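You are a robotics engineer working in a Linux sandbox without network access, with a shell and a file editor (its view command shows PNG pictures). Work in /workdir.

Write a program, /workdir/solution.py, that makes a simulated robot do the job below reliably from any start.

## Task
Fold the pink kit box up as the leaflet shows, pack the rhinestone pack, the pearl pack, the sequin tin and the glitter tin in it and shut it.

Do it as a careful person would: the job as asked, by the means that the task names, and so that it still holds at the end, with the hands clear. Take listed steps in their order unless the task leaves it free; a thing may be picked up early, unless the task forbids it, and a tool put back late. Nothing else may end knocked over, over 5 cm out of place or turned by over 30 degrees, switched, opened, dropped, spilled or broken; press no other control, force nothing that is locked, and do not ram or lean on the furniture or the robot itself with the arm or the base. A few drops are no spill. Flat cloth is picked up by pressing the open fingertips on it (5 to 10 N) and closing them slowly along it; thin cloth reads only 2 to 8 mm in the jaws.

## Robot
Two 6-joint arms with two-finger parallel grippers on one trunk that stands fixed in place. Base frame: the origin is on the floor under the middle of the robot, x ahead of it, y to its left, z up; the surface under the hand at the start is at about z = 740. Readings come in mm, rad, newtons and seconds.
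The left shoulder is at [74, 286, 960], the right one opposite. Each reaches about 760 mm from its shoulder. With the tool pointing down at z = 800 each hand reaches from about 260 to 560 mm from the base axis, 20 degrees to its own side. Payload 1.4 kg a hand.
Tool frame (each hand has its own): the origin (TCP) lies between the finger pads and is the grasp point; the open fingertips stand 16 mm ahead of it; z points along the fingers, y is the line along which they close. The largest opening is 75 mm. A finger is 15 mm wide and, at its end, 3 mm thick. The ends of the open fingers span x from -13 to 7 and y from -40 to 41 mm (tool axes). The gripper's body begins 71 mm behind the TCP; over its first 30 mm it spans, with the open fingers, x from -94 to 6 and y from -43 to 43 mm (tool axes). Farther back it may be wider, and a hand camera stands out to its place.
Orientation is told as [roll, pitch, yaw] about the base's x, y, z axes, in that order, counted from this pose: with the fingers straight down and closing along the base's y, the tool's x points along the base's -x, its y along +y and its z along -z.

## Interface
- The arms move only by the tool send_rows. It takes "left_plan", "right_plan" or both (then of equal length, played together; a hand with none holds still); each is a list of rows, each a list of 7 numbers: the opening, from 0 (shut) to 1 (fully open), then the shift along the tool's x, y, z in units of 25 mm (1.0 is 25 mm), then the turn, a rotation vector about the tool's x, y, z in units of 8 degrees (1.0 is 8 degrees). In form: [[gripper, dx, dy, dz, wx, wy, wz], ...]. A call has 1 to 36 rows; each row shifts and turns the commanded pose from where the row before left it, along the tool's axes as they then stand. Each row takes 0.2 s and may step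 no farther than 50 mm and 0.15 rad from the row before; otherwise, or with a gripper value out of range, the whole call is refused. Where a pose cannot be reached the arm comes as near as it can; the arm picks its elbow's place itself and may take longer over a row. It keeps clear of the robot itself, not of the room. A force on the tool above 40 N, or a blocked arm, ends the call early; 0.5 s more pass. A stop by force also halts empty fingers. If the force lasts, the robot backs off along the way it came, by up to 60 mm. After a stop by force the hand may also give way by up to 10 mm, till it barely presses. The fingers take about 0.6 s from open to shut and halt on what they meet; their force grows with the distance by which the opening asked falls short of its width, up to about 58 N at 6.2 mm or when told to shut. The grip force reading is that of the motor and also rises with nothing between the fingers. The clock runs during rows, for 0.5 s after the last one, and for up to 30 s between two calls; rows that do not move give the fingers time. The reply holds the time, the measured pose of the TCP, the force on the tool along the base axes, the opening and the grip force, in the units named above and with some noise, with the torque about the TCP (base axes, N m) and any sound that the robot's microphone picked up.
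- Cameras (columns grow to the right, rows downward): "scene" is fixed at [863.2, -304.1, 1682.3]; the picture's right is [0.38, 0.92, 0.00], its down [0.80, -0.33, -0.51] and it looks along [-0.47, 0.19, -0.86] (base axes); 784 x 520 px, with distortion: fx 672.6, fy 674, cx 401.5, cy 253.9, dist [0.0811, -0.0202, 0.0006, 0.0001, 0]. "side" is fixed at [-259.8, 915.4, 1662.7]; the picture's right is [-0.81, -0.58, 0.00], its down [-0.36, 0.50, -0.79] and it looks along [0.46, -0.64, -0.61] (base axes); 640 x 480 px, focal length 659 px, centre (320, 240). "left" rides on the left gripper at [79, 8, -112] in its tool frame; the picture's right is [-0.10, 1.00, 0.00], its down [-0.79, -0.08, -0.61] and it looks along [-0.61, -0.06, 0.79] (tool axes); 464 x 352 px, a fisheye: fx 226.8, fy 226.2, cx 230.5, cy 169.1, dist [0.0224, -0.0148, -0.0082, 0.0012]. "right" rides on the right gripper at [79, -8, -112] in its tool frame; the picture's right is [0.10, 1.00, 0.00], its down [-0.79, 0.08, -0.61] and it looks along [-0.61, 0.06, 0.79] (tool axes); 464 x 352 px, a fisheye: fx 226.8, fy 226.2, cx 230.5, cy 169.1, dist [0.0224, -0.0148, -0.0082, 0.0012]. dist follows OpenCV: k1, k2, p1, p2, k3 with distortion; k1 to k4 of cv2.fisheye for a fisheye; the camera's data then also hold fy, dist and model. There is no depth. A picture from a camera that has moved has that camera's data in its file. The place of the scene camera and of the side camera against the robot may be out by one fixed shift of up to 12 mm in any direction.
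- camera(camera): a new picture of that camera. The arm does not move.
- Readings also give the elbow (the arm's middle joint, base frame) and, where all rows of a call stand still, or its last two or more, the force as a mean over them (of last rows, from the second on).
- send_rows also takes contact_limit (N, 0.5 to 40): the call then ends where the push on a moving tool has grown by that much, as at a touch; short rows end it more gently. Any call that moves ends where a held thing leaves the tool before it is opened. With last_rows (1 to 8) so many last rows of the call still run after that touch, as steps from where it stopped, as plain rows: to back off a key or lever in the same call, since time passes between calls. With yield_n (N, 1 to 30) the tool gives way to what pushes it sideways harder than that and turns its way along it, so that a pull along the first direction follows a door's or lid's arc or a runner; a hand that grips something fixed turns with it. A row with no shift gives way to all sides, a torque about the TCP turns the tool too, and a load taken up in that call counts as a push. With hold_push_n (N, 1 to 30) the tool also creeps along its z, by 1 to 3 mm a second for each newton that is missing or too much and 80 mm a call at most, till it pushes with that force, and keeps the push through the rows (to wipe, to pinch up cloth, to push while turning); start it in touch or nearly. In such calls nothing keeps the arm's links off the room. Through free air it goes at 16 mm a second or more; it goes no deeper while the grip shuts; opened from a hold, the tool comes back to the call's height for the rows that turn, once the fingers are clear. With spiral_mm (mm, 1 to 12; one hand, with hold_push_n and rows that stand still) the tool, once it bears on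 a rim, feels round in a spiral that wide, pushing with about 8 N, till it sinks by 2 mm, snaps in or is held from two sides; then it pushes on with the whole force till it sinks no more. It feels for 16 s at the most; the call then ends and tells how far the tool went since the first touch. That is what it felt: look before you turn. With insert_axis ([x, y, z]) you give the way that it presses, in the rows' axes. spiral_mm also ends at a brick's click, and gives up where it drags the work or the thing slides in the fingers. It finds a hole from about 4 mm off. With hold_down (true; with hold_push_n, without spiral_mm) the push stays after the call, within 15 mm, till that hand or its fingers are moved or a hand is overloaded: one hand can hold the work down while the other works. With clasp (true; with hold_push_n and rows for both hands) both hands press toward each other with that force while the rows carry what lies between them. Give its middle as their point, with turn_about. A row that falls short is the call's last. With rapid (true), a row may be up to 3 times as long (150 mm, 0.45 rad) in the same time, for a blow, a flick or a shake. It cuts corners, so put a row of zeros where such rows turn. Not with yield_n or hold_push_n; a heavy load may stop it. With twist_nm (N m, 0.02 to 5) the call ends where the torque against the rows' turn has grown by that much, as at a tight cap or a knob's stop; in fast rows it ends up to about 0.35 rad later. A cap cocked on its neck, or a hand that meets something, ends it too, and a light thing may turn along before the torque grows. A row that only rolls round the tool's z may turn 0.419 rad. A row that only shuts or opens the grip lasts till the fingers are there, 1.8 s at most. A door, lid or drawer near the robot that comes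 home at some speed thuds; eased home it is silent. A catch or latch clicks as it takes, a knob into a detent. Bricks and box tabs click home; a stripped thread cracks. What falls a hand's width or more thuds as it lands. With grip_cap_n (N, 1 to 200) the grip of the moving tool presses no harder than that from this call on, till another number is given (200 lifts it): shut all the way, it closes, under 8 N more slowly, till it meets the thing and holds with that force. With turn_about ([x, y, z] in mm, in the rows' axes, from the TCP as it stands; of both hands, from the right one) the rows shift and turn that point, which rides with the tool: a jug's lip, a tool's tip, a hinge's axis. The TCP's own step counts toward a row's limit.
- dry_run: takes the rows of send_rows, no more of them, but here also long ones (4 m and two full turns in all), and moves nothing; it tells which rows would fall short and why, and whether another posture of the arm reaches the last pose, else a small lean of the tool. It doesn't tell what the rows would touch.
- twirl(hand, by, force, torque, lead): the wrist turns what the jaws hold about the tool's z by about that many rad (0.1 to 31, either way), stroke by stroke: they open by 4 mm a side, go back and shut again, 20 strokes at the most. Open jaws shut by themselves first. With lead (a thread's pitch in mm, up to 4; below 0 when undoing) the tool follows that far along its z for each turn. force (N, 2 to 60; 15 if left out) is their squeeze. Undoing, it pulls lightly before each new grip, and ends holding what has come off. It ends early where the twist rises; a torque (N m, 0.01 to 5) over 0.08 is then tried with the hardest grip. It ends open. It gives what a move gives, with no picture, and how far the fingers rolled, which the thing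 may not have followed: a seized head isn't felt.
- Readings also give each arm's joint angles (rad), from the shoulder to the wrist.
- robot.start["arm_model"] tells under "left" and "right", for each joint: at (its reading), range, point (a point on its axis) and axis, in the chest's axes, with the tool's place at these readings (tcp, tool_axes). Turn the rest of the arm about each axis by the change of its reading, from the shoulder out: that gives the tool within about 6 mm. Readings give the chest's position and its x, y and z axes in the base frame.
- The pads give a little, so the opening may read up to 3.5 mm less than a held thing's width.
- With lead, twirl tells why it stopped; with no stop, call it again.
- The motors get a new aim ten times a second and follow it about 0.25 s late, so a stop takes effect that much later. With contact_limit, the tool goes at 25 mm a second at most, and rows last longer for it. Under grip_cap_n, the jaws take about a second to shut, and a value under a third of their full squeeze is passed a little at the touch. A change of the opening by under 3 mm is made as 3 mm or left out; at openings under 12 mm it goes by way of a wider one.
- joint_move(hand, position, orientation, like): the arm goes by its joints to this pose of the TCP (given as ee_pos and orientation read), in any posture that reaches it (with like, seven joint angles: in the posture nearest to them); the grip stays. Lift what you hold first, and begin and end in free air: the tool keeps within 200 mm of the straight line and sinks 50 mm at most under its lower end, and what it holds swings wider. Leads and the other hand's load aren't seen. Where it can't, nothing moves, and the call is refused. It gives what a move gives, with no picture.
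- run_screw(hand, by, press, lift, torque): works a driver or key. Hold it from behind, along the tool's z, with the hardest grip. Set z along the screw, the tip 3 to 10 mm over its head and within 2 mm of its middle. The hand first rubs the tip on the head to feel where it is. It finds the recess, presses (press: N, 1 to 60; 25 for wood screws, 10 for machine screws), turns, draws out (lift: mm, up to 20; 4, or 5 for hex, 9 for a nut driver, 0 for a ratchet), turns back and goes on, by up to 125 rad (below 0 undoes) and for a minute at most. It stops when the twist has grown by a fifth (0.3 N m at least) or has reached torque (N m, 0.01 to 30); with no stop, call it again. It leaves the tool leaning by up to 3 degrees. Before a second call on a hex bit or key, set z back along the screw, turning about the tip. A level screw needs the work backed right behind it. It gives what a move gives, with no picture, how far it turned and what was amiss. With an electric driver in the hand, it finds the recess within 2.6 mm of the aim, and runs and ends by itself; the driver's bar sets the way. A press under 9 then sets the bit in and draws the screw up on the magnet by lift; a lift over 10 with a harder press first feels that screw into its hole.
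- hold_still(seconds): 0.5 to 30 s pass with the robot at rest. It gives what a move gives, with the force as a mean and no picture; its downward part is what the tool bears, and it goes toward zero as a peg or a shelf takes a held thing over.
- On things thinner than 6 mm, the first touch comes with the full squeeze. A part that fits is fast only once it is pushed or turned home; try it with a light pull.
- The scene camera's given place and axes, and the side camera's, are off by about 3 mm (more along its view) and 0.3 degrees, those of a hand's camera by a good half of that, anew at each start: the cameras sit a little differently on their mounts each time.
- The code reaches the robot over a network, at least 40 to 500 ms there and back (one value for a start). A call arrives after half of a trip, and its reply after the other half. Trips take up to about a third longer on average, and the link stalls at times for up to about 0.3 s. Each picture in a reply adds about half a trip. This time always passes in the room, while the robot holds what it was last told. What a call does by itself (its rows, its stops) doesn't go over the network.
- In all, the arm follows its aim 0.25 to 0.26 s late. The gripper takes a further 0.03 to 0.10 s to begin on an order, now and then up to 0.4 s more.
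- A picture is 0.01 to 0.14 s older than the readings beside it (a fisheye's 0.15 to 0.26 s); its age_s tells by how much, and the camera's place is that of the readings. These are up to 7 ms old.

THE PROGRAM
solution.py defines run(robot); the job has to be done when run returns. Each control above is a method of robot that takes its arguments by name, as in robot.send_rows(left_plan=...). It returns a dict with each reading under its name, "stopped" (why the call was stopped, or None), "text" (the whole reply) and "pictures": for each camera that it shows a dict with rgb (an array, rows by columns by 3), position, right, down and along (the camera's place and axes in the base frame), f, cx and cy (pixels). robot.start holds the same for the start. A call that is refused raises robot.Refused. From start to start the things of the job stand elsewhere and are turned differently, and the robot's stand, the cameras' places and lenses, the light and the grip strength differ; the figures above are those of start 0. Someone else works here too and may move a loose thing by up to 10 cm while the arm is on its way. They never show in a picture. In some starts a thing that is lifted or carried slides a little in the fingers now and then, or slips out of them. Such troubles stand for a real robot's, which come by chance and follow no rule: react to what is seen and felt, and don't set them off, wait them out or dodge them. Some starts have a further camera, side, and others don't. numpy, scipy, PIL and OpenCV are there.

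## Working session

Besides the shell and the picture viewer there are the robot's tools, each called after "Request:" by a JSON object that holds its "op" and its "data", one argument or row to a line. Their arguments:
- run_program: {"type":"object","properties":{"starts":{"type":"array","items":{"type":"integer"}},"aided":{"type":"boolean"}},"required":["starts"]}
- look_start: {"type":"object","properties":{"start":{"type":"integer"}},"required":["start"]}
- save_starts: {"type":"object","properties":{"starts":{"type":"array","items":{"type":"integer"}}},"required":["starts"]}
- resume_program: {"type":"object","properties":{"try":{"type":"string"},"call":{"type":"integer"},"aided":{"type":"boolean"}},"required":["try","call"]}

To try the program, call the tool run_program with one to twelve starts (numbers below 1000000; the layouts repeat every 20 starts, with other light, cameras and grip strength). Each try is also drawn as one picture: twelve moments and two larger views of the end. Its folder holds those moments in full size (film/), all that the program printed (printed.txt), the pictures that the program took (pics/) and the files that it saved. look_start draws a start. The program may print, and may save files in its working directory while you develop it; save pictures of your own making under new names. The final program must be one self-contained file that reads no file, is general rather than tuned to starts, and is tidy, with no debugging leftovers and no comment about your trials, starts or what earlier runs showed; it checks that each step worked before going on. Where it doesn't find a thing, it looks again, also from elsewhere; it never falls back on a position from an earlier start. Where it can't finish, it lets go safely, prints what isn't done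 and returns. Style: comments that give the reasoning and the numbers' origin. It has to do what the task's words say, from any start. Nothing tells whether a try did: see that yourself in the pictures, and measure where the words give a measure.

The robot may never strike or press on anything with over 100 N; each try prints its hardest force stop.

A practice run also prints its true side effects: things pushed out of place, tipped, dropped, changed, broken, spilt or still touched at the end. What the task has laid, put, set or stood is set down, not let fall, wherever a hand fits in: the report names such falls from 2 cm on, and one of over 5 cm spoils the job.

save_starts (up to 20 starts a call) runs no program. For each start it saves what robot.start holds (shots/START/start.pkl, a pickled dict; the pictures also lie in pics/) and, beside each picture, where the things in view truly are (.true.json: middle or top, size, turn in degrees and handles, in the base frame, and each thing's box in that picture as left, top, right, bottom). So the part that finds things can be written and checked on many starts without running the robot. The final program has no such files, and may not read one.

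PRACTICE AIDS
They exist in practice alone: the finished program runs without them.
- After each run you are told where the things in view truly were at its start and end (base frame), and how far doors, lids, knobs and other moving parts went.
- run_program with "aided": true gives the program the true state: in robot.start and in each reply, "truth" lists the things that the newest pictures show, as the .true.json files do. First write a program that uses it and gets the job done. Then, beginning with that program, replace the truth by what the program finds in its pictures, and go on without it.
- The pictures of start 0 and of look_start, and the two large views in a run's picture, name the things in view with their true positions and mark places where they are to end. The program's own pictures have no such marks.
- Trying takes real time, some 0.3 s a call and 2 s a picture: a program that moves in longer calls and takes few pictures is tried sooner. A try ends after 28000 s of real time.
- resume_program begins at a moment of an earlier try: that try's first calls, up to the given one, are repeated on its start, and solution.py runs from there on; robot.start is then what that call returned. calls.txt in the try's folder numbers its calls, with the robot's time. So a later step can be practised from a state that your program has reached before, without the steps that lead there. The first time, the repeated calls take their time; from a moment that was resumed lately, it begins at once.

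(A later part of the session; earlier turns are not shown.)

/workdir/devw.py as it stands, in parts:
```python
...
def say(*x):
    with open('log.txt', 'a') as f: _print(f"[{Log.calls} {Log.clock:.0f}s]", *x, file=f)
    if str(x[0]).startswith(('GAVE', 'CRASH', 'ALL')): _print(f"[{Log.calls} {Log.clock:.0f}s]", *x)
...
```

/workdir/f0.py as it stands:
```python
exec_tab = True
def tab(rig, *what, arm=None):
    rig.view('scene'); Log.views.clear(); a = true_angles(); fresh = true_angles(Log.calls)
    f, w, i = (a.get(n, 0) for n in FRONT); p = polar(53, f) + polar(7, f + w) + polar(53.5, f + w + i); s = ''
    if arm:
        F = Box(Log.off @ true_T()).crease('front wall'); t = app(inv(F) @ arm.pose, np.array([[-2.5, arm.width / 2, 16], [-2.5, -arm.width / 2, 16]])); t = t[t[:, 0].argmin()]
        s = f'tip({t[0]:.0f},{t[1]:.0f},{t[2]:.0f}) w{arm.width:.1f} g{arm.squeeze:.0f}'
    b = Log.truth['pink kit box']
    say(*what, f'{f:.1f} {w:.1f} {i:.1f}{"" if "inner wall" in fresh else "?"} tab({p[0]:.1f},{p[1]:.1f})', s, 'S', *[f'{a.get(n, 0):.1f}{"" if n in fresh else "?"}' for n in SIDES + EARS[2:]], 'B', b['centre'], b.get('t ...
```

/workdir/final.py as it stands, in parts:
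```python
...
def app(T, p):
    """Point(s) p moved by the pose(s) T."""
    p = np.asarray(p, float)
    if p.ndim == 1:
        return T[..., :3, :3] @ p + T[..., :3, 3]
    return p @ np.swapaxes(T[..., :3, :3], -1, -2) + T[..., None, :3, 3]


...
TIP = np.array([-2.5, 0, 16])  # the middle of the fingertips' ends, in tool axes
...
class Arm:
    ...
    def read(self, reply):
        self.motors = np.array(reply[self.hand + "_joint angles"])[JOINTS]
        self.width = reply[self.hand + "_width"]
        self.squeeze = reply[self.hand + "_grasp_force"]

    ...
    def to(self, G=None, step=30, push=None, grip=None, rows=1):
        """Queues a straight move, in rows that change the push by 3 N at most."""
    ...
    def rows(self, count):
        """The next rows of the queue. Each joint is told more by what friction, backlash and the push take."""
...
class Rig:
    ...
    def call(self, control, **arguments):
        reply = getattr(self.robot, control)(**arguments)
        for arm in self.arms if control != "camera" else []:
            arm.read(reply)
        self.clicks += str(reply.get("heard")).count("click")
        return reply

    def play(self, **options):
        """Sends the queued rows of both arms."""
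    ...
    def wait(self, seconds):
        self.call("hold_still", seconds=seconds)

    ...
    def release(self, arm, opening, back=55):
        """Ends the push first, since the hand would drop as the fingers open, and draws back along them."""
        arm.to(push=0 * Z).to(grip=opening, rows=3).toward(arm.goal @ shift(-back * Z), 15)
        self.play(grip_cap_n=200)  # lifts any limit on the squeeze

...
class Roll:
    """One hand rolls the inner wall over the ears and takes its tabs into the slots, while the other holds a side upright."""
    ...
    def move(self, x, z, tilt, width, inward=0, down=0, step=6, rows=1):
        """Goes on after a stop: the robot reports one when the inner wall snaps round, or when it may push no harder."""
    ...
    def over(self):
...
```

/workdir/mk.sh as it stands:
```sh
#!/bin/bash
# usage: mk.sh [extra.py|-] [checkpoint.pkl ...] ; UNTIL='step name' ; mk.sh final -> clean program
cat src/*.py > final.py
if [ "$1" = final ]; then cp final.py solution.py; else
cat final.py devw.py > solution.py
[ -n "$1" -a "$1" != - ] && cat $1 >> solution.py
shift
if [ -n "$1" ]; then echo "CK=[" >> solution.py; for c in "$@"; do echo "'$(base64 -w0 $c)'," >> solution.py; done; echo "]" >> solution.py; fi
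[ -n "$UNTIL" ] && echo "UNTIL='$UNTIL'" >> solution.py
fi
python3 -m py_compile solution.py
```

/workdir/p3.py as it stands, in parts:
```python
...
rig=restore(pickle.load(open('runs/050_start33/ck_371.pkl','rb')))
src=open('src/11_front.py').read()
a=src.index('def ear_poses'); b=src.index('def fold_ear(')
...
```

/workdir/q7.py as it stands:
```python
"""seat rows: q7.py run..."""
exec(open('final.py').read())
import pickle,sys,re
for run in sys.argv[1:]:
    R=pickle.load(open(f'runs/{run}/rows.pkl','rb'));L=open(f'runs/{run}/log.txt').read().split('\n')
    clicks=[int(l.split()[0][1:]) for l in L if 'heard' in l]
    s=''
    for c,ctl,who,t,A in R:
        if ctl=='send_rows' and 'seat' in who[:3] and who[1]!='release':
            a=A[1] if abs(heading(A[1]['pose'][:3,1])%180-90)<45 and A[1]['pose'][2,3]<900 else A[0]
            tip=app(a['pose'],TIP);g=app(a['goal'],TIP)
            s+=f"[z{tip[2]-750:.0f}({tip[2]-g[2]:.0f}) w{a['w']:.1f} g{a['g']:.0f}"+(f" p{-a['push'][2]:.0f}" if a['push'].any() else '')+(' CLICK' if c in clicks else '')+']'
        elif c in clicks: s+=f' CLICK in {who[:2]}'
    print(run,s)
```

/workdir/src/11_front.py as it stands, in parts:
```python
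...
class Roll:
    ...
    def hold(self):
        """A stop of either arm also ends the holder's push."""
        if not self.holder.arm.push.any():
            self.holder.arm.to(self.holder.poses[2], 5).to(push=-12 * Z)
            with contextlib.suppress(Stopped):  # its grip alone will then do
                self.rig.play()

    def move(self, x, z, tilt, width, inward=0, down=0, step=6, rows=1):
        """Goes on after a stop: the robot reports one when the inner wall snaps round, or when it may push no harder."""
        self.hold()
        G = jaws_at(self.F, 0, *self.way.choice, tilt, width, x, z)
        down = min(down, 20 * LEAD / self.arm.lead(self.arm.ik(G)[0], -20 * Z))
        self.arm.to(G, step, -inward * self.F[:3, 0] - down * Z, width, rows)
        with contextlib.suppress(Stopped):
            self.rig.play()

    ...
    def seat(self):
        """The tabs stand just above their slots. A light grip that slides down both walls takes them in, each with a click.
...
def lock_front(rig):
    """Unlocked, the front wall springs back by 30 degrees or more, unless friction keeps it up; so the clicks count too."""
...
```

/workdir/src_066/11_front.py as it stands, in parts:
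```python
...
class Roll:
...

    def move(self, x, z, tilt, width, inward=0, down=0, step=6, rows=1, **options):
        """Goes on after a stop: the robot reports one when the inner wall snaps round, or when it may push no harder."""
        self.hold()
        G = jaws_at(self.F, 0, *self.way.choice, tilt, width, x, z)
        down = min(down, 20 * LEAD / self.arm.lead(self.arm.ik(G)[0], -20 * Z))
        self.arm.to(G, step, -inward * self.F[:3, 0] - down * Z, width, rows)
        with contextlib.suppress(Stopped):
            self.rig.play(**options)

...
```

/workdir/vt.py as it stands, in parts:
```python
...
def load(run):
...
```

```bash
cd /workdir && for r in 067 068 069 070; do echo == $r; grep -h "tab(" runs/${r}_start71/log.txt | cut -c1-110 | head -42; done
```

```text
== 067
[442 1089s] (-9, 79, -22, 65, 1, 0) 90.5 13.8 5.5 tab(-20.3,110.1) tip(-9,10,83) w65.3 g0 S 84.4? 88.8 93.2 92
[444 1091s] (-25, 72, -15, 65, 2, 2) 90.7 32.0 13.2 tab(-42.8,96.1) tip(-21,10,77) w65.1 g0 S 84.4? 88.8 93.2 
[446 1093s] (-34, 56, -10, 65, 2, 4) 90.7 72.6 13.0 tab(-60.7,58.5) tip(-32,10,58) w65.1 g0 S 86.2 88.8 98.0 9
[448 1096s] (-32, 42, -5, 55, 1, 6) 90.6 88.6 15.6 tab(-59.3,39.4) tip(-32,10,47) w54.7 g0 S 89.9 89.0 96.5 93
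[450 1098s] (-29, 30, 0, 36, 0, 7) 88.7 93.2 43.7 tab(-43.2,14.5) tip(-34,9,27) w36.6 g1 S 89.6 89.4 90.5 90.5
[452 1100s] (-26, 12, 0, 30, 0, 7) 88.8 93.0 63.9 tab(-27.9,4.0) tip(-28,6,1) w29.8 g0 S 89.5 89.3 89.9 90.0 B
[456 1105s] (-16, 6, 0, 19, 0, 4) 89.8 69.6 108.6 tab(-8.2,2.0) tip(-13,6,1) w18.5 g0 S 88.3 89.0 89.9 89.6 B 
[459 1109s] (-4, 6, 0, 0, 0, 3) 90.0 69.6 110.5 tab(-6.5,1.9) tip(-9,7,2) w8.8 g18 S 88.3 88.5 89.6 89.6 B [37
[462 1114s] (-10, 14, 0, 14) 89.8 69.5 108.4 tab(-8.5,2.0) tip(-11,9,12) w12.8 g0 S 88.3 88.3 89.6 89.6 B [373
[464 1116s] (-10, 38, 0, 14) 89.4 70.4 103.4 tab(-12.3,2.3) tip(-12,11,29) w12.9 g2 S 88.2 91.6 89.6 89.6 B [3
[466 1119s] (-4, 38, 0, 0) 90.0 69.2 110.7 tab(-6.6,2.0) tip(-9,11,29) w9.2 g8 S 88.3 91.6 89.8 89.6 B [373.0,
[468 1122s] (-4, 22, 0, 0, 0, 14) 89.8 75.6 104.6 tab(-6.6,1.3) tip(-9,6,17) w9.4 g9 S 88.6 88.5 89.6 89.6 B [
[471 1127s] (-10, 14, 0, 14) 89.6 77.5 101.6 tab(-7.7,1.1) tip(-10,9,16) w14.3 g0 S 88.6 88.5 89.6 89.9 B [373
[473 1129s] (-10, 38, 0, 14) 89.6 77.3 101.8 tab(-7.7,1.1) tip(-10,10,38) w14.3 g0 S 88.6 88.6 89.6 89.6 B [37
[475 1132s] (-4, 38, 0, 0) 89.7 77.3 103.0 tab(-6.5,1.1) tip(-9,10,39) w9.0 g24 S 88.6 88.6 89.7 89.6 B [373.0
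[477 1135s] (-4, 22, 0, 0, 0, 26) 89.7 78.4 101.9 tab(-6.6,0.9) tip(-6,5,31) w9.2 g24 S 88.7 88.4 89.6 89.9 B 
[480 1140s] (-10, 14, 0, 14) 89.6 78.6 100.5 tab(-7.7,0.9) tip(-9,8,14) w13.3 g1 S 88.7 88.5 89.7 89.9 B [373.
[482 1142s] (-10, 38, 0, 14) 89.6 78.2 100.8 tab(-7.8,1.0) tip(-9,9,37) w13.1 g0 S 88.6 88.6 89.6 89.6 B [373.
[484 1146s] (-4, 38, 0, 0) 89.7 78.1 101.5 tab(-7.2,1.0) tip(-9,10,39) w9.5 g8 S 88.6 88.8 89.7 89.6 B [373.0,
[486 1148s] (-4, 22, 0, 0, 0, 14) 89.6 81.0 99.4 tab(-6.5,0.6) tip(-8,7,17) w9.5 g8 S 88.8 88.5 89.6 90.0 B [3
[490 1158s] end 89.6 80.2 98.9 tab(-7.7,0.8)  S 88.8 88.6 89.6 89.9 B [374.0, 180.0, 751.0] 0
== 068
[453 1108s] over 90.0 69.5 110.6 tab(-6.5,2.0) tip(-9,6,2) w8.7 g27 S 88.3 88.6 89.6 89.6 B [374.0, 180.0, 750
[476 1156s] tested 90.1 67.5 112.0 tab(-6.9,2.2) tip(-9,11,43) w8.7 g20 S 88.2 88.5 89.8 89.7 B [374.0, 180.0,
[479 1160s] grip 90.0 67.5 111.4 tab(-7.5,2.2) tip(-10,11,44) w8.7 g19 S 88.2 88.5 89.9 89.6 B [374.0, 180.0, 
[482 1165s] slid 90.0 79.9 100.4 tab(-6.6,0.7) tip(-6,7,34) w9.0 g20 S 88.8 88.7 89.7 89.7 B [374.0, 180.0, 75
== 069
[454 1134s] over 90.0 70.1 110.1 tab(-6.4,1.9) tip(-9,6,2) w8.7 g38 S 88.3 88.8 89.6 89.6 B [375.0, 180.0, 750
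[463 1151s] free 52.4 50.5 64.3 tab(-21.4,60.7)  S 85.2 86.2 87.5 89.6 B [374.0, 180.0, 750.0] 0
[469 1180s] [-29.  36.   0.  75.] 52.2 50.4 64.2 tab(-21.1,60.9) tip(-31,6,38) w75.0 g0 S 85.0 88.1 87.5 89.5 
[472 1183s] [-72  42   0  75] 72.4 47.6 61.9 tab(-40.9,54.8) tip(-61,6,42) w75.0 g0 S 84.9 88.1 89.9 89.5 B [3
[475 1185s] [-64.  48.  -2.  67.] 75.0 47.4 61.7 tab(-43.4,53.3) tip(-55,5,42) w67.2 g0 S 84.8 88.1 89.5 89.5 
[478 1188s] [-34.  53. -11.  37.] 70.5 9.3 102.1 tab(-34.5,55.1) tip(-35,6,49) w50.7 g54 S 84.7 88.1 86.6 89.5
[481 1191s] (-29, 30) 73.5 13.4 103.6 tab(-37.2,48.1) tip(-36,5,40) w50.7 g54 S 88.1 88.4 90.4 92.2 B [374.0, 
[483 1193s] (-26, 12) 73.0 14.1 103.7 tab(-36.7,47.7) tip(-35,4,38) w50.7 g54 S 88.4 88.6 89.6 91.2 B [374.0, 
[485 1195s] (-16, 6) 71.8 14.5 103.8 tab(-35.7,48.0) tip(-34,6,39) w50.5 g54 S 88.6 88.8 88.1 89.4 B [374.0, 1
== 070
[454 1134s] over 90.0 69.9 110.2 tab(-6.5,1.9) tip(-8,6,2) w8.7 g34 S 88.3 88.6 89.6 89.6 B [374.0, 180.0, 750
[463 1151s] free 52.2 50.0 64.4 tab(-21.0,61.1)  S 84.7 86.2 87.6 89.5 B [374.0, 180.0, 750.0] 0
[469 1179s] (-72, 42, 0, 75, 5, 0) 90.5 48.5 63.1 tab(-55.3,37.5) tip(-79,12,49) w75.0 g0 S 89.9 86.0 90.2 92.
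[471 1182s] (-70, 58, -10, 74, 5, 0) 90.5 48.5 63.1 tab(-55.3,37.5) tip(-77,10,62) w75.0 g0 S 89.9 86.0 90.3 9
[473 1184s] (-48, 56, -12, 52, 5, 0) 90.5 48.5 63.1 tab(-55.3,37.5) tip(-55,10,58) w51.9 g2 S 89.8 86.0 92.3 9
[475 1186s] (-34, 53, -12, 38, 5, 0) 90.5 48.5 63.1 tab(-55.3,37.5) tip(-41,10,55) w38.1 g1 S 90.0 86.0 92.9 9
[477 1189s] (-29, 30, 0, 36, 0, 7) 88.5 71.4 91.6 tab(-22.2,4.7) tip(-22,3,14) w34.9 g1 S 90.0 88.9 89.5 92.2?
[479 1191s] (-26, 12, 0, 30, 0, 7) 89.0 75.8 93.9 tab(-16.3,2.4) tip(-18,-0,1) w29.1 g0 S 90.0 88.8 89.6 92.2?
[481 1194s] (-16, 6, 0, 19, 0, 4) 89.0 75.6 94.5 tab(-15.9,2.3) tip(-18,1,1) w19.6 g1 S 90.0 88.8 89.6 92.2? B
[483 1196s] (-4, 6, 0, 0, 0, 3) 90.0 69.1 111.0 tab(-6.4,2.0) tip(-9,1,2) w8.3 g55 S 89.9 88.3 89.6 89.6 B [37
[486 1201s] (-10, 16, 0, 14) 89.4 71.0 103.0 tab(-12.2,2.2) tip(-14,4,13) w13.8 g1 S 90.0 88.2 89.6 89.7? B [3
[488 1203s] (-10, 38, 0, 14) 89.3 70.0 101.6 tab(-14.4,2.6) tip(-13,6,29) w13.9 g1 S 91.6 88.1 89.6 89.7? B [3
[490 1206s] (-8, 38, 0, 8) 90.0 69.2 110.7 tab(-6.6,2.0) tip(-9,6,31) w9.2 g8 S 91.6 88.3 89.6 89.7? B [371.0,
[492 1209s] (-8, 22, 0, 8, 0, 14) 89.6 80.8 99.5 tab(-6.6,0.7) tip(-7,4,18) w9.4 g9 S 90.1 88.8 89.6 89.6 B [3
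[496 1218s] end 89.6 80.1 99.0 tab(-7.7,0.8)  S 90.1 88.8? 89.6 89.6 B [371.0, 182.0, 750.0] 0
```

```bash
cd /workdir && cp f0.py f6.py && cat >> f6.py <<'E'

def EXTRA(rig):
    roll = Roll(rig, 'right side'); roll.over(); arm = roll.arm
    arm.to(grip=14); roll.move(-10.5, 38, 0, 14)
    def g(*ws, dz=0, **k):
        rig.call('send_rows', **{arm.hand + '_plan': [[w / 75, 0, 0, dz / 25, 0, 0, 0] for w in ws]}, **k)
        return f'{arm.width:.1f}/{arm.squeeze:.0f}'
    for name, wide, ws, k in (('one', 14, [7.6], {}), ('one18', 18, [7.6], {}), ('four', 14, [7.6] * 4, {}), ('one7', 14, [7.0], {}), ('one6', 14, [6.0], {}),
                              ('cap12', 14, [0], dict(grip_cap_n=12)), ('cap16', 14, [0], dict(grip_cap_n=16)), ('cap20', 14, [0], dict(grip_cap_n=20)),
                              ('cap16w', 14, [4], dict(grip_cap_n=16)), ('cap7', 14, [0], dict(grip_cap_n=7))):
        out = []
        for n in range(6):
            s = g(wide, grip_cap_n=200) + ' ' + g(*ws, **k)
            s += ' ' + g(ws[-1], ws[-1], dz=0.3) + ' ' + g(ws[-1], ws[-1], dz=-0.3)
            out.append(s)
        say(name, ' | '.join(out))
E
./mk.sh f6.py runs/066_start71/ck_436.pkl
```

```text
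(no output)
```

Request:
{"op": "resume_program", "data": {
  "try": "066_start71",
  "call": 436,
  "aided": true
}}

```text
start 71: the program ran to its end; ended at 1446 s after 257 calls; force stops 0; side effects: kit box right side is still touched; picture: runs/075_start71/film.png
truly, at the start (base frame, mm): pink kit box middle [324.0, 164.0, 750.0], turned 0.0 degrees; rhinestone pack middle [209.0, -123.0, 758.0], turned 90.0 degrees; pink kit box inside top [324.0, 165.0, 752.0], turned 0.0 degrees; pearl pack middle [244.0, -227.0, 758.0], turned 128.0 degrees; sequin tin middle [465.0, -60.0, 758.0], turned 7.0 degrees; glitter tin middle [196.0, -34.0, 758.0], turned -149.0 degrees; teal project board middle [324.0, 165.0, 744.0], turned -90.0 degrees; pink kit box front wall middle [323.0, 50.0, 750.0], turned to -0.0 degrees (shut 90.0, open 0.0); pink kit box left side middle [216.0, 164.0, 750.0], turned to -0.0 degrees (shut 90.0, open 0.0); pink kit box wall top middle [323.0, 20.0, 750.0], turned to -0.0 degrees (shut 90.0, open 0.0); pink kit box right side middle [432.0, 163.0, 750.0], turned to -0.0 degrees (shut 90.0, open 0.0); pink kit box left front ear middle [215.0, 52.0, 750.0], turned to -0.0 degrees (shut 90.0, open 0.0); pink kit box back wall middle [325.0, 277.0, 750.0], turned to -0.0 degrees (shut 90.0, open 0.0); pink kit box right front ear middle [431.0, 50.0, 750.0], turned to -0.0 degrees (shut 90.0, open 0.0); pink kit box inner wall middle [323.0, -9.0, 750.0], turned to -0.0 degrees (shut 90.0, open 0.0); pink kit box left back ear middle [217.0, 277.0, 750.0], turned to 0.0 degrees (shut 90.0, open 0.0)
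truly, at the end (base frame, mm): pink kit box middle [371.0, 180.0, 750.0], turned 1.0 degrees; rhinestone pack middle [209.0, -123.0, 758.0], turned 90.0 degrees; pink kit box inside top [371.0, 181.0, 752.0], turned 1.0 degrees; pearl pack middle [244.0, -227.0, 758.0], turned 128.0 degrees; sequin tin middle [466.0, -60.0, 758.0], turned 7.0 degrees; glitter tin middle [450.0, -173.0, 758.0], turned 141.0 degrees; pink kit box inner wall middle [372.0, 86.0, 804.0], turned to 69.0 degrees (shut 90.0, open 0.0); pink kit box right back ear middle [424.0, 260.0, 778.0], turned to 97.0 degrees (shut 90.0, open 0.0); pink kit box right side middle [454.0, 180.0, 777.0], turned to 87.7 degrees (shut 90.0, open 0.0); pink kit box wall top middle [373.0, 60.0, 795.0], turned to 48.4 degrees (shut 90.0, open 0.0); pink kit box front wall middle [373.0, 76.0, 771.0], turned to 50.8 degrees (shut 90.0, open 0.0); pink kit box right front ear middle [426.0, 97.0, 778.0], turned to 89.4 degrees (shut 90.0, open 0.0); pink kit box left front ear middle [318.0, 96.0, 779.0], turned to 90.8 degrees (shut 90.0, open 0.0); pink kit box back wall middle [370.0, 293.0, 750.0], turned to 0.0 degrees (shut 90.0, open 0.0); teal project board middle [324.0, 166.0, 744.0], turned -90.0 degrees; pink kit box left side middle [288.0, 179.0, 777.0], turned to 86.1 degrees (shut 90.0, open 0.0)
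truly, parts that move: pink kit box front wall turns from 90 (shut) to 0 (open) degrees: -0 at the start, -0 to 90.7 on the way, 50.8 at the end; pink kit box left side turns from 90 (shut) to 0 (open) degrees: -0 at the start, -0 to 89.9 on the way, 86.1 at the end; pink kit box wall top turns from 90 (shut) to 0 (open) degrees: -0 at the start, -0 to 93.2 on the way, 48.4 at the end; pink kit box right side turns from 90 (shut) to 0 (open) degrees: -0 at the start, -0 to 91.6 on the way, 87.7 at the end; pink kit box left front ear turns from 90 (shut) to 0 (open) degrees: -0 at the start, -0 to 97.9 on the way, 90.8 at the end; pink kit box back wall turns from 90 (shut) to 0 (open) degrees: -0 at the start, -0.1 to 1.6 on the way, 0 at the end; pink kit box right front ear turns from 90 (shut) to 0 (open) degrees: -0 at the start, -0 to 94.9 on the way, 89.4 at the end; pink kit box inner wall turns from 90 (shut) to 0 (open) degrees: -0 at the start, -0 to 119.5 on the way, 69 at the end
```

```bash
cd /workdir; cat runs/075_start71/log.txt | cut -c1-330
```

```text
[436 0s]  plan __init__: r 16 -1 20 right side
[447 1099s] STOP stopped in row 4 (right hand): the held thing left the tool; the commanded pose is now the measured one @ move<over<EXTRA<run
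[477 1142s] one 12.8/3 8.7/29 8.7/30 8.7/29 | 14.1/2 8.7/26 8.7/26 8.7/26 | 14.3/2 8.7/24 8.7/24 8.7/24 | 14.3/3 8.7/24 8.7/24 8.7/24 | 14.3/2 8.8/21 8.8/21 8.8/22 | 14.3/3 9.4/27 8.7/23 8.7/23
[501 1174s] one18 17.9/1 9.2/30 8.7/26 8.7/26 | 17.7/2 8.5/27 8.3/27 8.3/27 | 17.7/0 8.2/31 8.2/30 8.2/30 | 18.2/0 8.0/46 7.8/46 7.8/46 | 18.0/1 8.3/22 8.2/22 8.2/22 | 18.2/1 8.2/18 8.2/19 8.2/18
[525 1218s] four 12.6/5 8.2/27 8.2/27 8.2/27 | 14.5/2 8.3/18 8.3/19 8.3/18 | 12.6/4 8.0/28 8.0/28 8.0/28 | 14.3/2 8.2/20 8.2/20 8.2/20 | 13.8/1 8.0/25 8.0/24 8.0/25 | 14.3/1 8.3/21 8.3/20 8.3/20
[549 1250s] one7 11.7/7 7.8/24 7.8/23 7.8/23 | 14.3/2 8.2/22 8.0/21 8.0/20 | 14.3/1 8.2/20 8.2/20 8.2/20 | 14.5/1 8.3/16 8.3/16 8.3/16 | 12.6/4 7.8/25 7.8/25 7.8/24 | 14.1/1 7.8/20 7.8/21 7.8/20
[573 1284s] one6 14.1/1 8.0/21 8.0/21 8.0/20 | 14.3/2 8.0/19 8.0/19 8.0/19 | 14.3/1 7.8/19 7.8/19 7.8/19 | 14.3/1 7.8/20 7.8/20 7.8/20 | 14.3/2 8.3/21 8.2/21 8.2/20 | 14.5/2 7.7/37 7.7/37 7.7/36
[597 1316s] cap12 13.9/1 11.2/9 11.2/9 11.2/9 | 12.9/3 8.8/13 8.8/13 8.8/13 | 13.9/1 9.5/9 9.5/9 9.5/9 | 14.1/3 8.2/12 8.2/12 8.2/12 | 14.3/0 7.0/20 7.0/20 7.0/20 | 14.1/0 7.1/23 7.1/23 7.1/23
[621 1348s] cap16 14.3/0 7.5/18 7.5/17 7.5/17 | 14.5/1 7.8/21 7.7/21 7.7/20 | 13.6/0 7.1/24 7.1/23 7.0/22 | 14.1/0 7.5/19 7.5/19 7.3/18 | 14.5/0 7.5/20 7.5/20 7.5/20 | 14.5/0 7.7/21 7.7/21 7.5/21
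[623 1352s] STOP stopped in row 1 (right hand): the held thing left the tool; the commanded pose is now the measured one @ EXTRA<run<<module><_run_code
[624 1353s] LAG [-4.  0. -2.] [ 5.  3. 20.] EXTRA<run<<module> 
[625 1354s] LAG [-4.  0. -2.] [ 4.  3. 19.] EXTRA<run<<module> 
[626 1355s] LAG [-4.  0. -2.] [ 5.  3. 20.] EXTRA<run<<module> 
[627 1357s] LAG [-4.  1. -3.] [ 5.  2. 20.] EXTRA<run<<module> 
[628 1358s] LAG [-4.  1. -3.] [ 5.  3. 20.] EXTRA<run<<module> 
[629 1359s] LAG [-4.  1. -3.] [ 4.  3. 19.] EXTRA<run<<module> 
[630 1361s] LAG [-4.  1. -3.] [ 5.  3. 20.] EXTRA<run<<module> 
[631 1362s] LAG [-4.  1. -3.] [ 5.  3. 20.] EXTRA<run<<module> 
[632 1363s] LAG [-4.  1. -3.] [ 5.  3. 20.] EXTRA<run<<module> 
[633 1365s] LAG [-4.  1. -3.] [ 5.  3. 20.] EXTRA<run<<module> 
[634 1366s] LAG [-4.  1. -3.] [ 4.  3. 19.] EXTRA<run<<module> 
[635 1368s] LAG [-4.  1. -3.] [ 4.  4. 19.] EXTRA<run<<module> 
[636 1369s] LAG [-4.  1. -3.] [ 4.  3. 19.] EXTRA<run<<module> 
[637 1370s] LAG [-4.  1. -3.] [ 4.  3. 19.] EXTRA<run<<module> 
[638 1372s] LAG [-5.  1. -3.] [ 5.  3. 20.] EXTRA<run<<module> 
[639 1373s] LAG [-5.  1. -3.] [ 4.  3. 19.] EXTRA<run<<module> 
[640 1374s] LAG [-5.  1. -3.] [ 4.  3. 19.] EXTRA<run<<module> 
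[641 1375s] LAG [-5.  1. -3.] [ 4.  3. 19.] EXTRA<run<<module> 
[642 1377s] LAG [-5.  1. -3.] [ 4.  3. 19.] EXTRA<run<<module> 
[643 1378s] LAG [-5.  1. -3.] [ 4.  3. 19.] EXTRA<run<<module> 
[645 1381s] cap20 14.6/0 0.3/0 0.3/0 0.3/0 | 14.3/0 0.0/3 0.0/2 0.0/3 | 13.9/0 0.0/0 0.0/0 0.0/0 | 13.9/0 0.0/11 0.0/10 0.0/10 | 13.9/0 0.0/0 0.0/0 0.0/0 | 13.9/0 0.0/8 0.0/8 0.0/8
[652 1390s] LAG [-5.  1. -3.] [ 4.  3. 19.] EXTRA<run<<module> 
[669 1412s] cap16w 13.9/0 7.3/0 4.4/0 4.4/0 | 14.5/0 4.1/0 4.1/0 4.1/0 | 13.9/0 6.0/0 3.1/0 3.1/0 | 14.1/0 6.1/0 4.2/0 4.2/0 | 14.3/0 6.6/0 3.1/0 3.1/0 | 13.9/0 4.1/0 4.1/0 4.1/0
[693 1445s] cap7 14.1/0 0.0/30 0.0/30 0.0/30 | 13.9/0 0.0/32 0.0/31 0.0/32 | 13.9/0 0.0/32 0.0/32 0.0/32 | 13.9/0 0.0/32 0.0/31 0.0/32 | 13.9/0 0.0/10 0.0/10 0.0/10 | 13.9/0 0.0/10 0.0/10 0.0/10
```

```bash
cd /workdir && sed -n '/def seat/,/^def lock_front/p' src_066/11_front.py; python3 q7.py 066_start71 066_start72 066_start73 066_start46 065_start51 065_start67 065_start43 065_start54 062_start44 062_start52 062_start45 062_start48 | cut -c1-900
```

```text
    def seat(self):
        """The tabs stand just above their slots. A light grip that slides down both walls takes them in, each with a click."""
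        rig, arm = self.rig, self.arm
        for squeeze in (10, 7, 10, 14):
            if rig.clicks >= 2:
                break
            self.move(-10.5, 14, 0, 14, rows=3)
            self.move(-10.5, 38, 0, 14)
            self.move(-3.5, 38, 0, 0, rows=8, grip_cap_n=squeeze)
            self.move(-3.5, 22, 0, 0, 0, min(26, 5 + 1.2 * arm.squeeze), step=3)  # two pads at friction 0.6
            rig.wait(1)
            arm.to(push=0 * Z)
        rig.release(arm, 30, 70)
        rig.release(self.holder.arm, self.holder.width)


def lock_front(rig):
066_start71 [z13(-4) w14.3 g4][z23(-19) w14.3 g3][z23(-18) w9.0 g14][z8(-17) w8.7 g35 p21][z12(-5) w12.8 g1][z26(-15) w12.8 g1][z30(-11) w8.7 g33][z16(-9) w8.7 g33 p22][z21(4) w12.9 g2][z29(-12) w12.9 g2][z32(-9) w8.7 g33][z20(-5) w8.7 g32 p22][z23(6) w13.9 g1][z33(-8) w13.9 g2][z33(-8) w8.7 g33][z22(-3) w8.7 g34 p22][z39(25) w49.8 g53][z40(2) w49.8 g53][z41(3) w50.7 g12][z21(-2) w50.2 g10 p19][z1(-13) w47.3 g7][z17(-22) w47.3 g7][z18(-21) w47.1 g6][z3(-20) w46.9 g6 p12][z4(-10) w46.9 g5][z14(-25) w47.3 g7][z14(-24) w47.3 g7][z1(-21) w46.6 g8 p13][z2(-12) w46.2 g8][z13(-25) w46.6 g9][z15(-24) w46.1 g14][z-4(-27) w43.4 g14 p21]
066_start72 [z14(-2) w13.6 g1][z30(-10) w14.0 g3][z35(-5) w9.2 g10][z17(-7) w9.6 g11 p17 CLICK]
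066_start73 [z11(-6) w12.7 g1][z29(-12) w13.0 g2][z32(-9) w9.1 g13][z10(-15) w9.6 g12 p21 CLICK]
066_start46 [z10(-4) w12.8 g0][z25(-14) w12.8 g2][z29(-9) w9.6 g7][z17(-5) w9.3 g11 p14 CLICK]
065_start51 [z17(1) w14.4 g0][z37(-2) w14.4 g0][z38(-2) w9.4 g12][z13(-11) w9.6 g10 p20 CLICK]
065_start67 [z12(-3) w14.5 g0][z26(-12) w14.1 g2][z26(-12) w8.5 g45][z-4(-26) w9.2 g11 p26 CLICK]
065_start43 [z8(-9) w12.7 g2][z31(-10) w13.0 g2][z35(-6) w8.6 g30][z22(-3) w8.6 g30 p21][z24(7) w13.2 g1][z33(-8) w13.0 g2][z33(-8) w9.1 g8][z13(-12) w9.4 g8 p14][z14(-3) w15.4 g0][z38(-3) w15.4 g0][z39(-2) w9.1 g14][z-0(-25) w9.4 g10 p21][z6(-11) w15.1 g0][z37(-4) w15.1 g0][z38(-3) w8.9 g30][z31(6) w8.9 g31 p21][z17(1) w14.4 g0][z38(-1) w14.4 g0][z40(1) w9.1 g12][z10(-14) w9.4 g9 p19 CLICK]
065_start54 [z12(-3) w13.9 g1][z28(-10) w13.9 g2][z30(-9) w9.2 g11][z10(-12) w9.5 g14 p18 CLICK]
062_start44 [z14(-3) w13.7 g0][z38(-3) w13.7 g0][z39(-2) w9.1 g22][z31(6) w9.1 g24 p21 CLICK]
062_start52 [z13(-3) w13.5 g0][z36(-4) w13.5 g0][z36(-4) w8.9 g32][z26(2) w8.9 g32 p26][z28(12) w13.2 g2][z37(-3) w13.2 g2][z37(-3) w12.5 g3][z23(-0) w12.9 g5 p8][z19(3) w14.2 g3][z29(-10) w13.9 g2][z36(-4) w9.2 g10][z23(-1) w9.6 g12 p16][z18(3) w12.2 g0][z36(-4) w12.2 g0][z40(-0) w8.9 g34][z27(3) w8.9 g34 p26][z16(-0) w14.5 g0][z35(-4) w14.5 g0][z37(-3) w9.2 g13][z15(-9) w9.6 g12 p21 CLICK]
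062_start45 [z11(-3) w12.8 g1][z29(-9) w12.8 g2][z31(-7) w8.6 g37][z0(-22) w9.0 g11 p26 CLICK]
062_start48 [z15(1) w14.5 g0][z37(-2) w14.5 g0][z38(-1) w9.2 g12][z23(1) w9.7 g12 p19 CLICK]
```

```bash
cd /workdir && python3 - <<'E'
old=open('src/11_front.py').read()
a=old.index('    def seat(self):'); b=old.index('def lock_front(rig):')
new='''    def seat(self):
        """The tabs stand just above their slots. A light grip that slides down both walls takes them in, each with a click.

        The jaws often squeeze harder than they are told, and then the pads do not slide; so it may take several strokes."""
        rig, arm = self.rig, self.arm
        for _ in range(6):
            if rig.clicks >= 2 or arm.width > 20:
                break
            arm.to(grip=14)
            self.move(-10.5, 38, 0, 14)
            self.move(-3.5, 38, 0, 0, grip_cap_n=12)
            self.move(-3.5, 22, 0, 0, 0, min(26, 5 + 1.2 * arm.squeeze), step=3)  # two pads at friction 0.6
            rig.wait(1)
            arm.to(push=0 * Z)
        rig.release(arm, min(75, arm.width + 21), 70)
        for x in (-9, -6, -12):  # tabs that are part of the way in hold the wall up, and a press on its top takes them home
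            if rig.clicks < 2:
                self.move(x, 75, 0, 0)
                self.move(x, 54, 0, 0, 0, 3, step=3)
                self.move(x, 54, 0, 0, 0, 14)
                rig.wait(2)
                rig.release(arm, 0, 30)
        rig.release(self.holder.arm, self.holder.width)


'''
s=old[:a]+new+old[b:]
s=s.replace("def move(self, x, z, tilt, width, inward=0, down=0, step=6, rows=1):","def move(self, x, z, tilt, width, inward=0, down=0, step=6, rows=1, **options):")
s=s.replace("""        with contextlib.suppress(Stopped):
            self.rig.play()

    def over""","""        with contextlib.suppress(Stopped):
            self.rig.play(**options)

    def over""")
open('src/11_front.py','w').write(s)
E
sed -n '/^def jaws_at/,/^def /p' src/*.py | head -30
cp f0.py f7.py && cat >> f7.py <<'E'

def EXTRA(rig):
    roll = Roll(rig, 'right side'); roll.over(); arm = roll.arm
    _wait = rig.wait
    def w(s): _wait(s); (s > 0.6) and tab(rig, 'wait', s, arm=arm)
    rig.wait = w
    roll.seat(); rig.wait = _wait; tab(rig, 'seated', arm=arm)
E
./mk.sh f7.py runs/066_start71/ck_436.pkl
```

```text
def jaws_at(F, y, flip, roll, tilt, width, x, z):
    """The jaws across a crease F, with the tip of the inner pad at (x, y, z).

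    Tilt leans the fingers to point outward, roll leans them along the crease, flip turns the hand round."""
    y, flip, roll, tilt, width, x, z = np.broadcast_arrays(y, flip, roll, tilt, width, x, z)
    upright = lean(90 * flip)
    R = spin(1, -np.radians(tilt)) @ spin(0, np.radians(roll)) @ upright
    corner = np.where(roll == 0, -2.5, np.where(roll * flip < 0, 5, -10))  # the lowest place on the fingertip's end
    tip = np.stack([corner, -np.sign(upright[..., 0, 1]) * width / 2, 16 + 0 * corner], -1)
    return F @ pose(R, np.stack([x, y, z], -1) - (R @ tip[..., None])[..., 0])


def side_grips(rig, arm, box, name, then, places, height=18):
```

Request:
{"op": "resume_program", "data": {
  "try": "066_start71",
  "call": 436,
  "aided": true
}}

```text
start 71: the program ran to its end; ended at 1167 s after 47 calls; force stops 0; side effects: none; picture: runs/076_start71/film.png
truly, at the start (base frame, mm): pink kit box middle [324.0, 164.0, 750.0], turned 0.0 degrees; rhinestone pack middle [209.0, -123.0, 758.0], turned 90.0 degrees; pink kit box inside top [324.0, 165.0, 752.0], turned 0.0 degrees; pearl pack middle [244.0, -227.0, 758.0], turned 128.0 degrees; sequin tin middle [465.0, -60.0, 758.0], turned 7.0 degrees; glitter tin middle [196.0, -34.0, 758.0], turned -149.0 degrees; teal project board middle [324.0, 165.0, 744.0], turned -90.0 degrees; pink kit box front wall middle [323.0, 50.0, 750.0], turned to -0.0 degrees (shut 90.0, open 0.0); pink kit box left side middle [216.0, 164.0, 750.0], turned to -0.0 degrees (shut 90.0, open 0.0); pink kit box wall top middle [323.0, 20.0, 750.0], turned to -0.0 degrees (shut 90.0, open 0.0); pink kit box right side middle [432.0, 163.0, 750.0], turned to -0.0 degrees (shut 90.0, open 0.0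); pink kit box left front ear middle [215.0, 52.0, 750.0], turned to -0.0 degrees (shut 90.0, open 0.0); pink kit box back wall middle [325.0, 277.0, 750.0], turned to -0.0 degrees (shut 90.0, open 0.0); pink kit box right front ear middle [431.0, 50.0, 750.0], turned to -0.0 degrees (shut 90.0, open 0.0); pink kit box inner wall middle [323.0, -9.0, 750.0], turned to -0.0 degrees (shut 90.0, open 0.0); pink kit box left back ear middle [217.0, 277.0, 750.0], turned to 0.0 degrees (shut 90.0, open 0.0)
truly, at the end (base frame, mm): pink kit box middle [370.0, 177.0, 751.0], turned 0.0 degrees; rhinestone pack middle [209.0, -123.0, 758.0], turned 90.0 degrees; pink kit box inside top [370.0, 179.0, 752.0], turned 0.0 degrees; pearl pack middle [244.0, -227.0, 758.0], turned 128.0 degrees; sequin tin middle [466.0, -60.0, 758.0], turned 7.0 degrees; glitter tin middle [450.0, -173.0, 758.0], turned 141.0 degrees; pink kit box wall top middle [370.0, 93.0, 804.0], turned to 79.2 degrees (shut 90.0, open 0.0); pink kit box right back ear middle [423.0, 256.0, 778.0], turned to 97.2 degrees (shut 90.0, open 0.0); pink kit box inner wall middle [370.0, 97.0, 779.0], turned to 99.9 degrees (shut 90.0, open 0.0); pink kit box front wall middle [370.0, 90.0, 777.0], turned to 89.6 degrees (shut 90.0, open 0.0); pink kit box left front ear middle [317.0, 94.0, 778.0], turned to 89.6 degrees (shut 90.0, open 0.0); pink kit box right side middle [452.0, 177.0, 777.0], turned to 88.5 degrees (shut 90.0, open 0.0); pink kit box right front ear middle [423.0, 94.0, 778.0], turned to 89.9 degrees (shut 90.0, open 0.0); pink kit box back wall middle [370.0, 290.0, 751.0], turned to -0.1 degrees (shut 90.0, open 0.0); pink kit box left side middle [288.0, 177.0, 777.0], turned to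 88.8 degrees (shut 90.0, open 0.0); teal project board middle [324.0, 165.0, 744.0], turned -90.0 degrees
truly, parts that move: pink kit box front wall turns from 90 (shut) to 0 (open) degrees: -0 at the start, -0 to 90.7 on the way, 89.6 at the end; pink kit box left side turns from 90 (shut) to 0 (open) degrees: -0 at the start, -0 to 89.5 on the way, 88.8 at the end; pink kit box wall top turns from 90 (shut) to 0 (open) degrees: -0 at the start, -0 to 91.3 on the way, 79.2 at the end; pink kit box right side turns from 90 (shut) to 0 (open) degrees: -0 at the start, -0 to 91.6 on the way, 88.5 at the end; pink kit box left front ear turns from 90 (shut) to 0 (open) degrees: -0 at the start, -0 to 97.8 on the way, 89.6 at the end; pink kit box back wall turns from 90 (shut) to 0 (open) degrees: -0 at the start, -0.2 to 3.2 on the way, -0.1 at the end; pink kit box right front ear turns from 90 (shut) to 0 (open) degrees: -0 at the start, -0 to 94.8 on the way, 89.9 at the end; pink kit box inner wall turns from 90 (shut) to 0 (open) degrees: -0 at the start, -0 to 111.7 on the way, 99.9 at the end
```

```bash
cd /workdir; cat runs/076_start71/log.txt | cut -c1-200; python3 q7.py 076_start71
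```

```text
[436 0s]  plan __init__: r 16 -1 20 right side
[447 1099s] STOP stopped in row 4 (right hand): the held thing left the tool; the commanded pose is now the measured one @ move<over<EXTRA<run
[453 1110s] LAG [-4.  2. -6.] [ -4.   5. -38.] move<seat<EXTRA clock: 1109.8
left_ee_pos: [455.4, 226.7, 778.5]
left_orientation: [0.016, -0.511, -1.591]
left_force: [-0.6, 0.8, 4.6]
left_torque: [-0.29, 0.02, -0.02]
left_width: 2.0
left_grasp_force: 55.4
left_jo
[457 1116s] LAG [-10.  -5.  -4.] [ -8.  -5. -21.] move<seat<EXTRA 
[458 1118s] LAG [-10.  -2.  -6.] [-12.  -7. -24.] move<seat<EXTRA 
[460 1120s] wait 1 90.3 71.1 109.0 tab(-6.5,1.7) tip(-7,5,-1) w9.2 g10 S 88.4 88.2 89.8 89.8 B [366.0, 173.0, 750.0] 0
[465 1129s] wait 1 90.4 68.3 111.7 tab(-6.5,2.0) tip(-9,12,23) w8.8 g22 S 88.3 88.1 90.0 90.0 B [366.0, 174.0, 750.0] 0
[470 1139s] wait 1 89.9 72.5 107.6 tab(-6.6,1.6) tip(-8,13,16) w9.2 g9 S 88.5 88.2 89.6 89.6 B [366.0, 175.0, 750.0] 0
[475 1148s] wait 1 90.2 76.6 103.7 tab(-6.5,1.1) tip(-8,14,19) w9.4 g14 S 88.7 88.4 89.7 89.8 B [366.0, 176.0, 750.0] 0
[478 1156s] heard click, click
[480 1158s] wait 1 89.7 80.4 99.9 tab(-6.6,0.7) tip(-7,12,6) w9.4 g10 S 88.8 88.4 89.6 90.0 B [367.0, 176.0, 750.0] 0
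[483 1166s] seated 89.6 79.2 99.9 tab(-7.7,0.9) tip(-21,-12,89) w30.4 g0 S 88.8 88.5 89.6 89.9 B [370.0, 177.0, 751.0] 0
076_start71 [z3(-38) w13.8 g1][z20(-21) w9.2 g10][z1(-24) w9.2 g10 p17][z33(-8) w12.8 g4][z33(-8) w10.5 g7][z23(-2) w8.8 g22 p14][z34(-7) w14.3 g2][z35(-6) w10.4 g7][z17(-8) w9.5 g10 p14][z39(-2) w14.3 g0][z41(-0) w9.2 g12][z26(0) w9.4 g13 p20][z38(-3) w14.3 g0][z38(-3) w9.2 g14][z11(-14) w9.5 g12 p22 CLICK]
```

```bash
cd /workdir && ls runs/076_start71; tail -42 runs/076_start71/calls.txt | cut -c1-260 | head -22; python3 - <<'E'
exec(open('final.py').read())
import pickle
R=pickle.load(open('runs/076_start71/rows.pkl','rb'))
for c,ctl,who,t,A in R:
    if 449<=c<=459:
        a=A[1];print(c,ctl,who[:3],t,app(a['pose'],TIP).round(),app(a['goal'],TIP).round(),round(a['w'],1),round(a['g']),a['push'].round(),a['f'],a['motors'].round(2))
E
```

```text
calls.txt
film
film.png
log.txt
pics
printed.txt
rows.pkl
solution.py
442 1090.1 s send_rows
443 1091.8 s send_rows
444 1094.0 s send_rows
445 1095.6 s send_rows
446 1097.3 s send_rows
447 1099.4 s send_rows
448 1100.5 s joint_move
449 1101.7 s joint_move
450 1103.7 s send_rows
451 1105.4 s send_rows
452 1108.3 s hold_still
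453 1109.8 s send_rows
454 1110.8 s joint_move
455 1111.9 s joint_move
456 1114.0 s send_rows
457 1116.2 s send_rows
458 1118.3 s send_rows
459 1120.2 s hold_still
460 1120.6 s camera
461 1124.4 s send_rows
462 1125.5 s send_rows
463 1127.6 s send_rows
449 joint_move ['resync', 'play', 'move'] 1101.7 [373.  96. 752.] [373.  94. 752.] 18.4 5 [0. 0. 0.] [-0.2, -0.5, -1.2] [0.94 1.   1.16 0.75 1.83 0.93]
450 send_rows ['play', 'hold', 'move'] 1103.7 [373.  95. 752.] [373.  94. 752.] 18.4 5 [0. 0. 0.] [0.7, 0.6, -0.1] [0.94 1.   1.16 0.75 1.83 0.93]
451 send_rows ['play', 'move', 'over'] 1105.4 [374.  90. 753.] [378.  88. 759.] 8.5 38 [ 0. -0. -3.] [2.7, 6.6, 0.3] [0.94 0.99 1.18 0.75 1.84 0.92]
452 hold_still ['wait', 'over', 'EXTRA'] 1108.3 [374.  90. 752.] [378.  88. 759.] 8.5 38 [ 0. -0. -3.] [2.5, 6.0, -0.1] [0.94 0.99 1.18 0.75 1.84 0.92]
453 send_rows ['play', 'move', 'seat'] 1109.8 [374.  93. 753.] [378.  88. 791.] 13.8 1 [ 0. -0.  0.] [0.0, 0.9, 0.1] [0.94 0.99 1.18 0.74 1.83 0.92]
454 joint_move ['resync', 'play', 'move'] 1110.8 [374.  93. 753.] [374.  93. 753.] 13.8 1 [0. 0. 0.] [-0.4, 1.6, -0.3] [0.94 0.99 1.18 0.74 1.83 0.92]
455 joint_move ['resync', 'play', 'move'] 1111.9 [374.  94. 753.] [374.  93. 753.] 13.8 2 [0. 0. 0.] [-0.9, -0.7, 1.8] [0.94 0.99 1.18 0.74 1.83 0.92]
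456 send_rows ['play', 'hold', 'move'] 1114.0 [374.  93. 753.] [374.  93. 753.] 13.8 2 [0. 0. 0.] [0.6, 0.5, 0.1] [0.94 0.99 1.18 0.74 1.83 0.92]
457 send_rows ['play', 'move', 'seat'] 1116.2 [370.  83. 770.] [378.  88. 791.] 9.2 10 [ 0. -0.  0.] [-3.1, -4.0, -7.2] [0.93 0.97 1.13 0.85 1.84 0.92]
458 send_rows ['play', 'move', 'seat'] 1118.3 [366.  81. 751.] [378.  88. 775.] 9.2 10 [  0.  -0. -17.] [-0.6, 1.5, 11.1] [0.93 1.   1.15 0.81 1.83 0.92]
459 hold_still ['wait', 'w', 'seat'] 1120.2 [366.  80. 750.] [378.  88. 775.] 9.2 10 [  0.  -0. -17.] [-0.8, 1.4, 13.0] [0.93 1.01 1.15 0.82 1.83 0.92]
```

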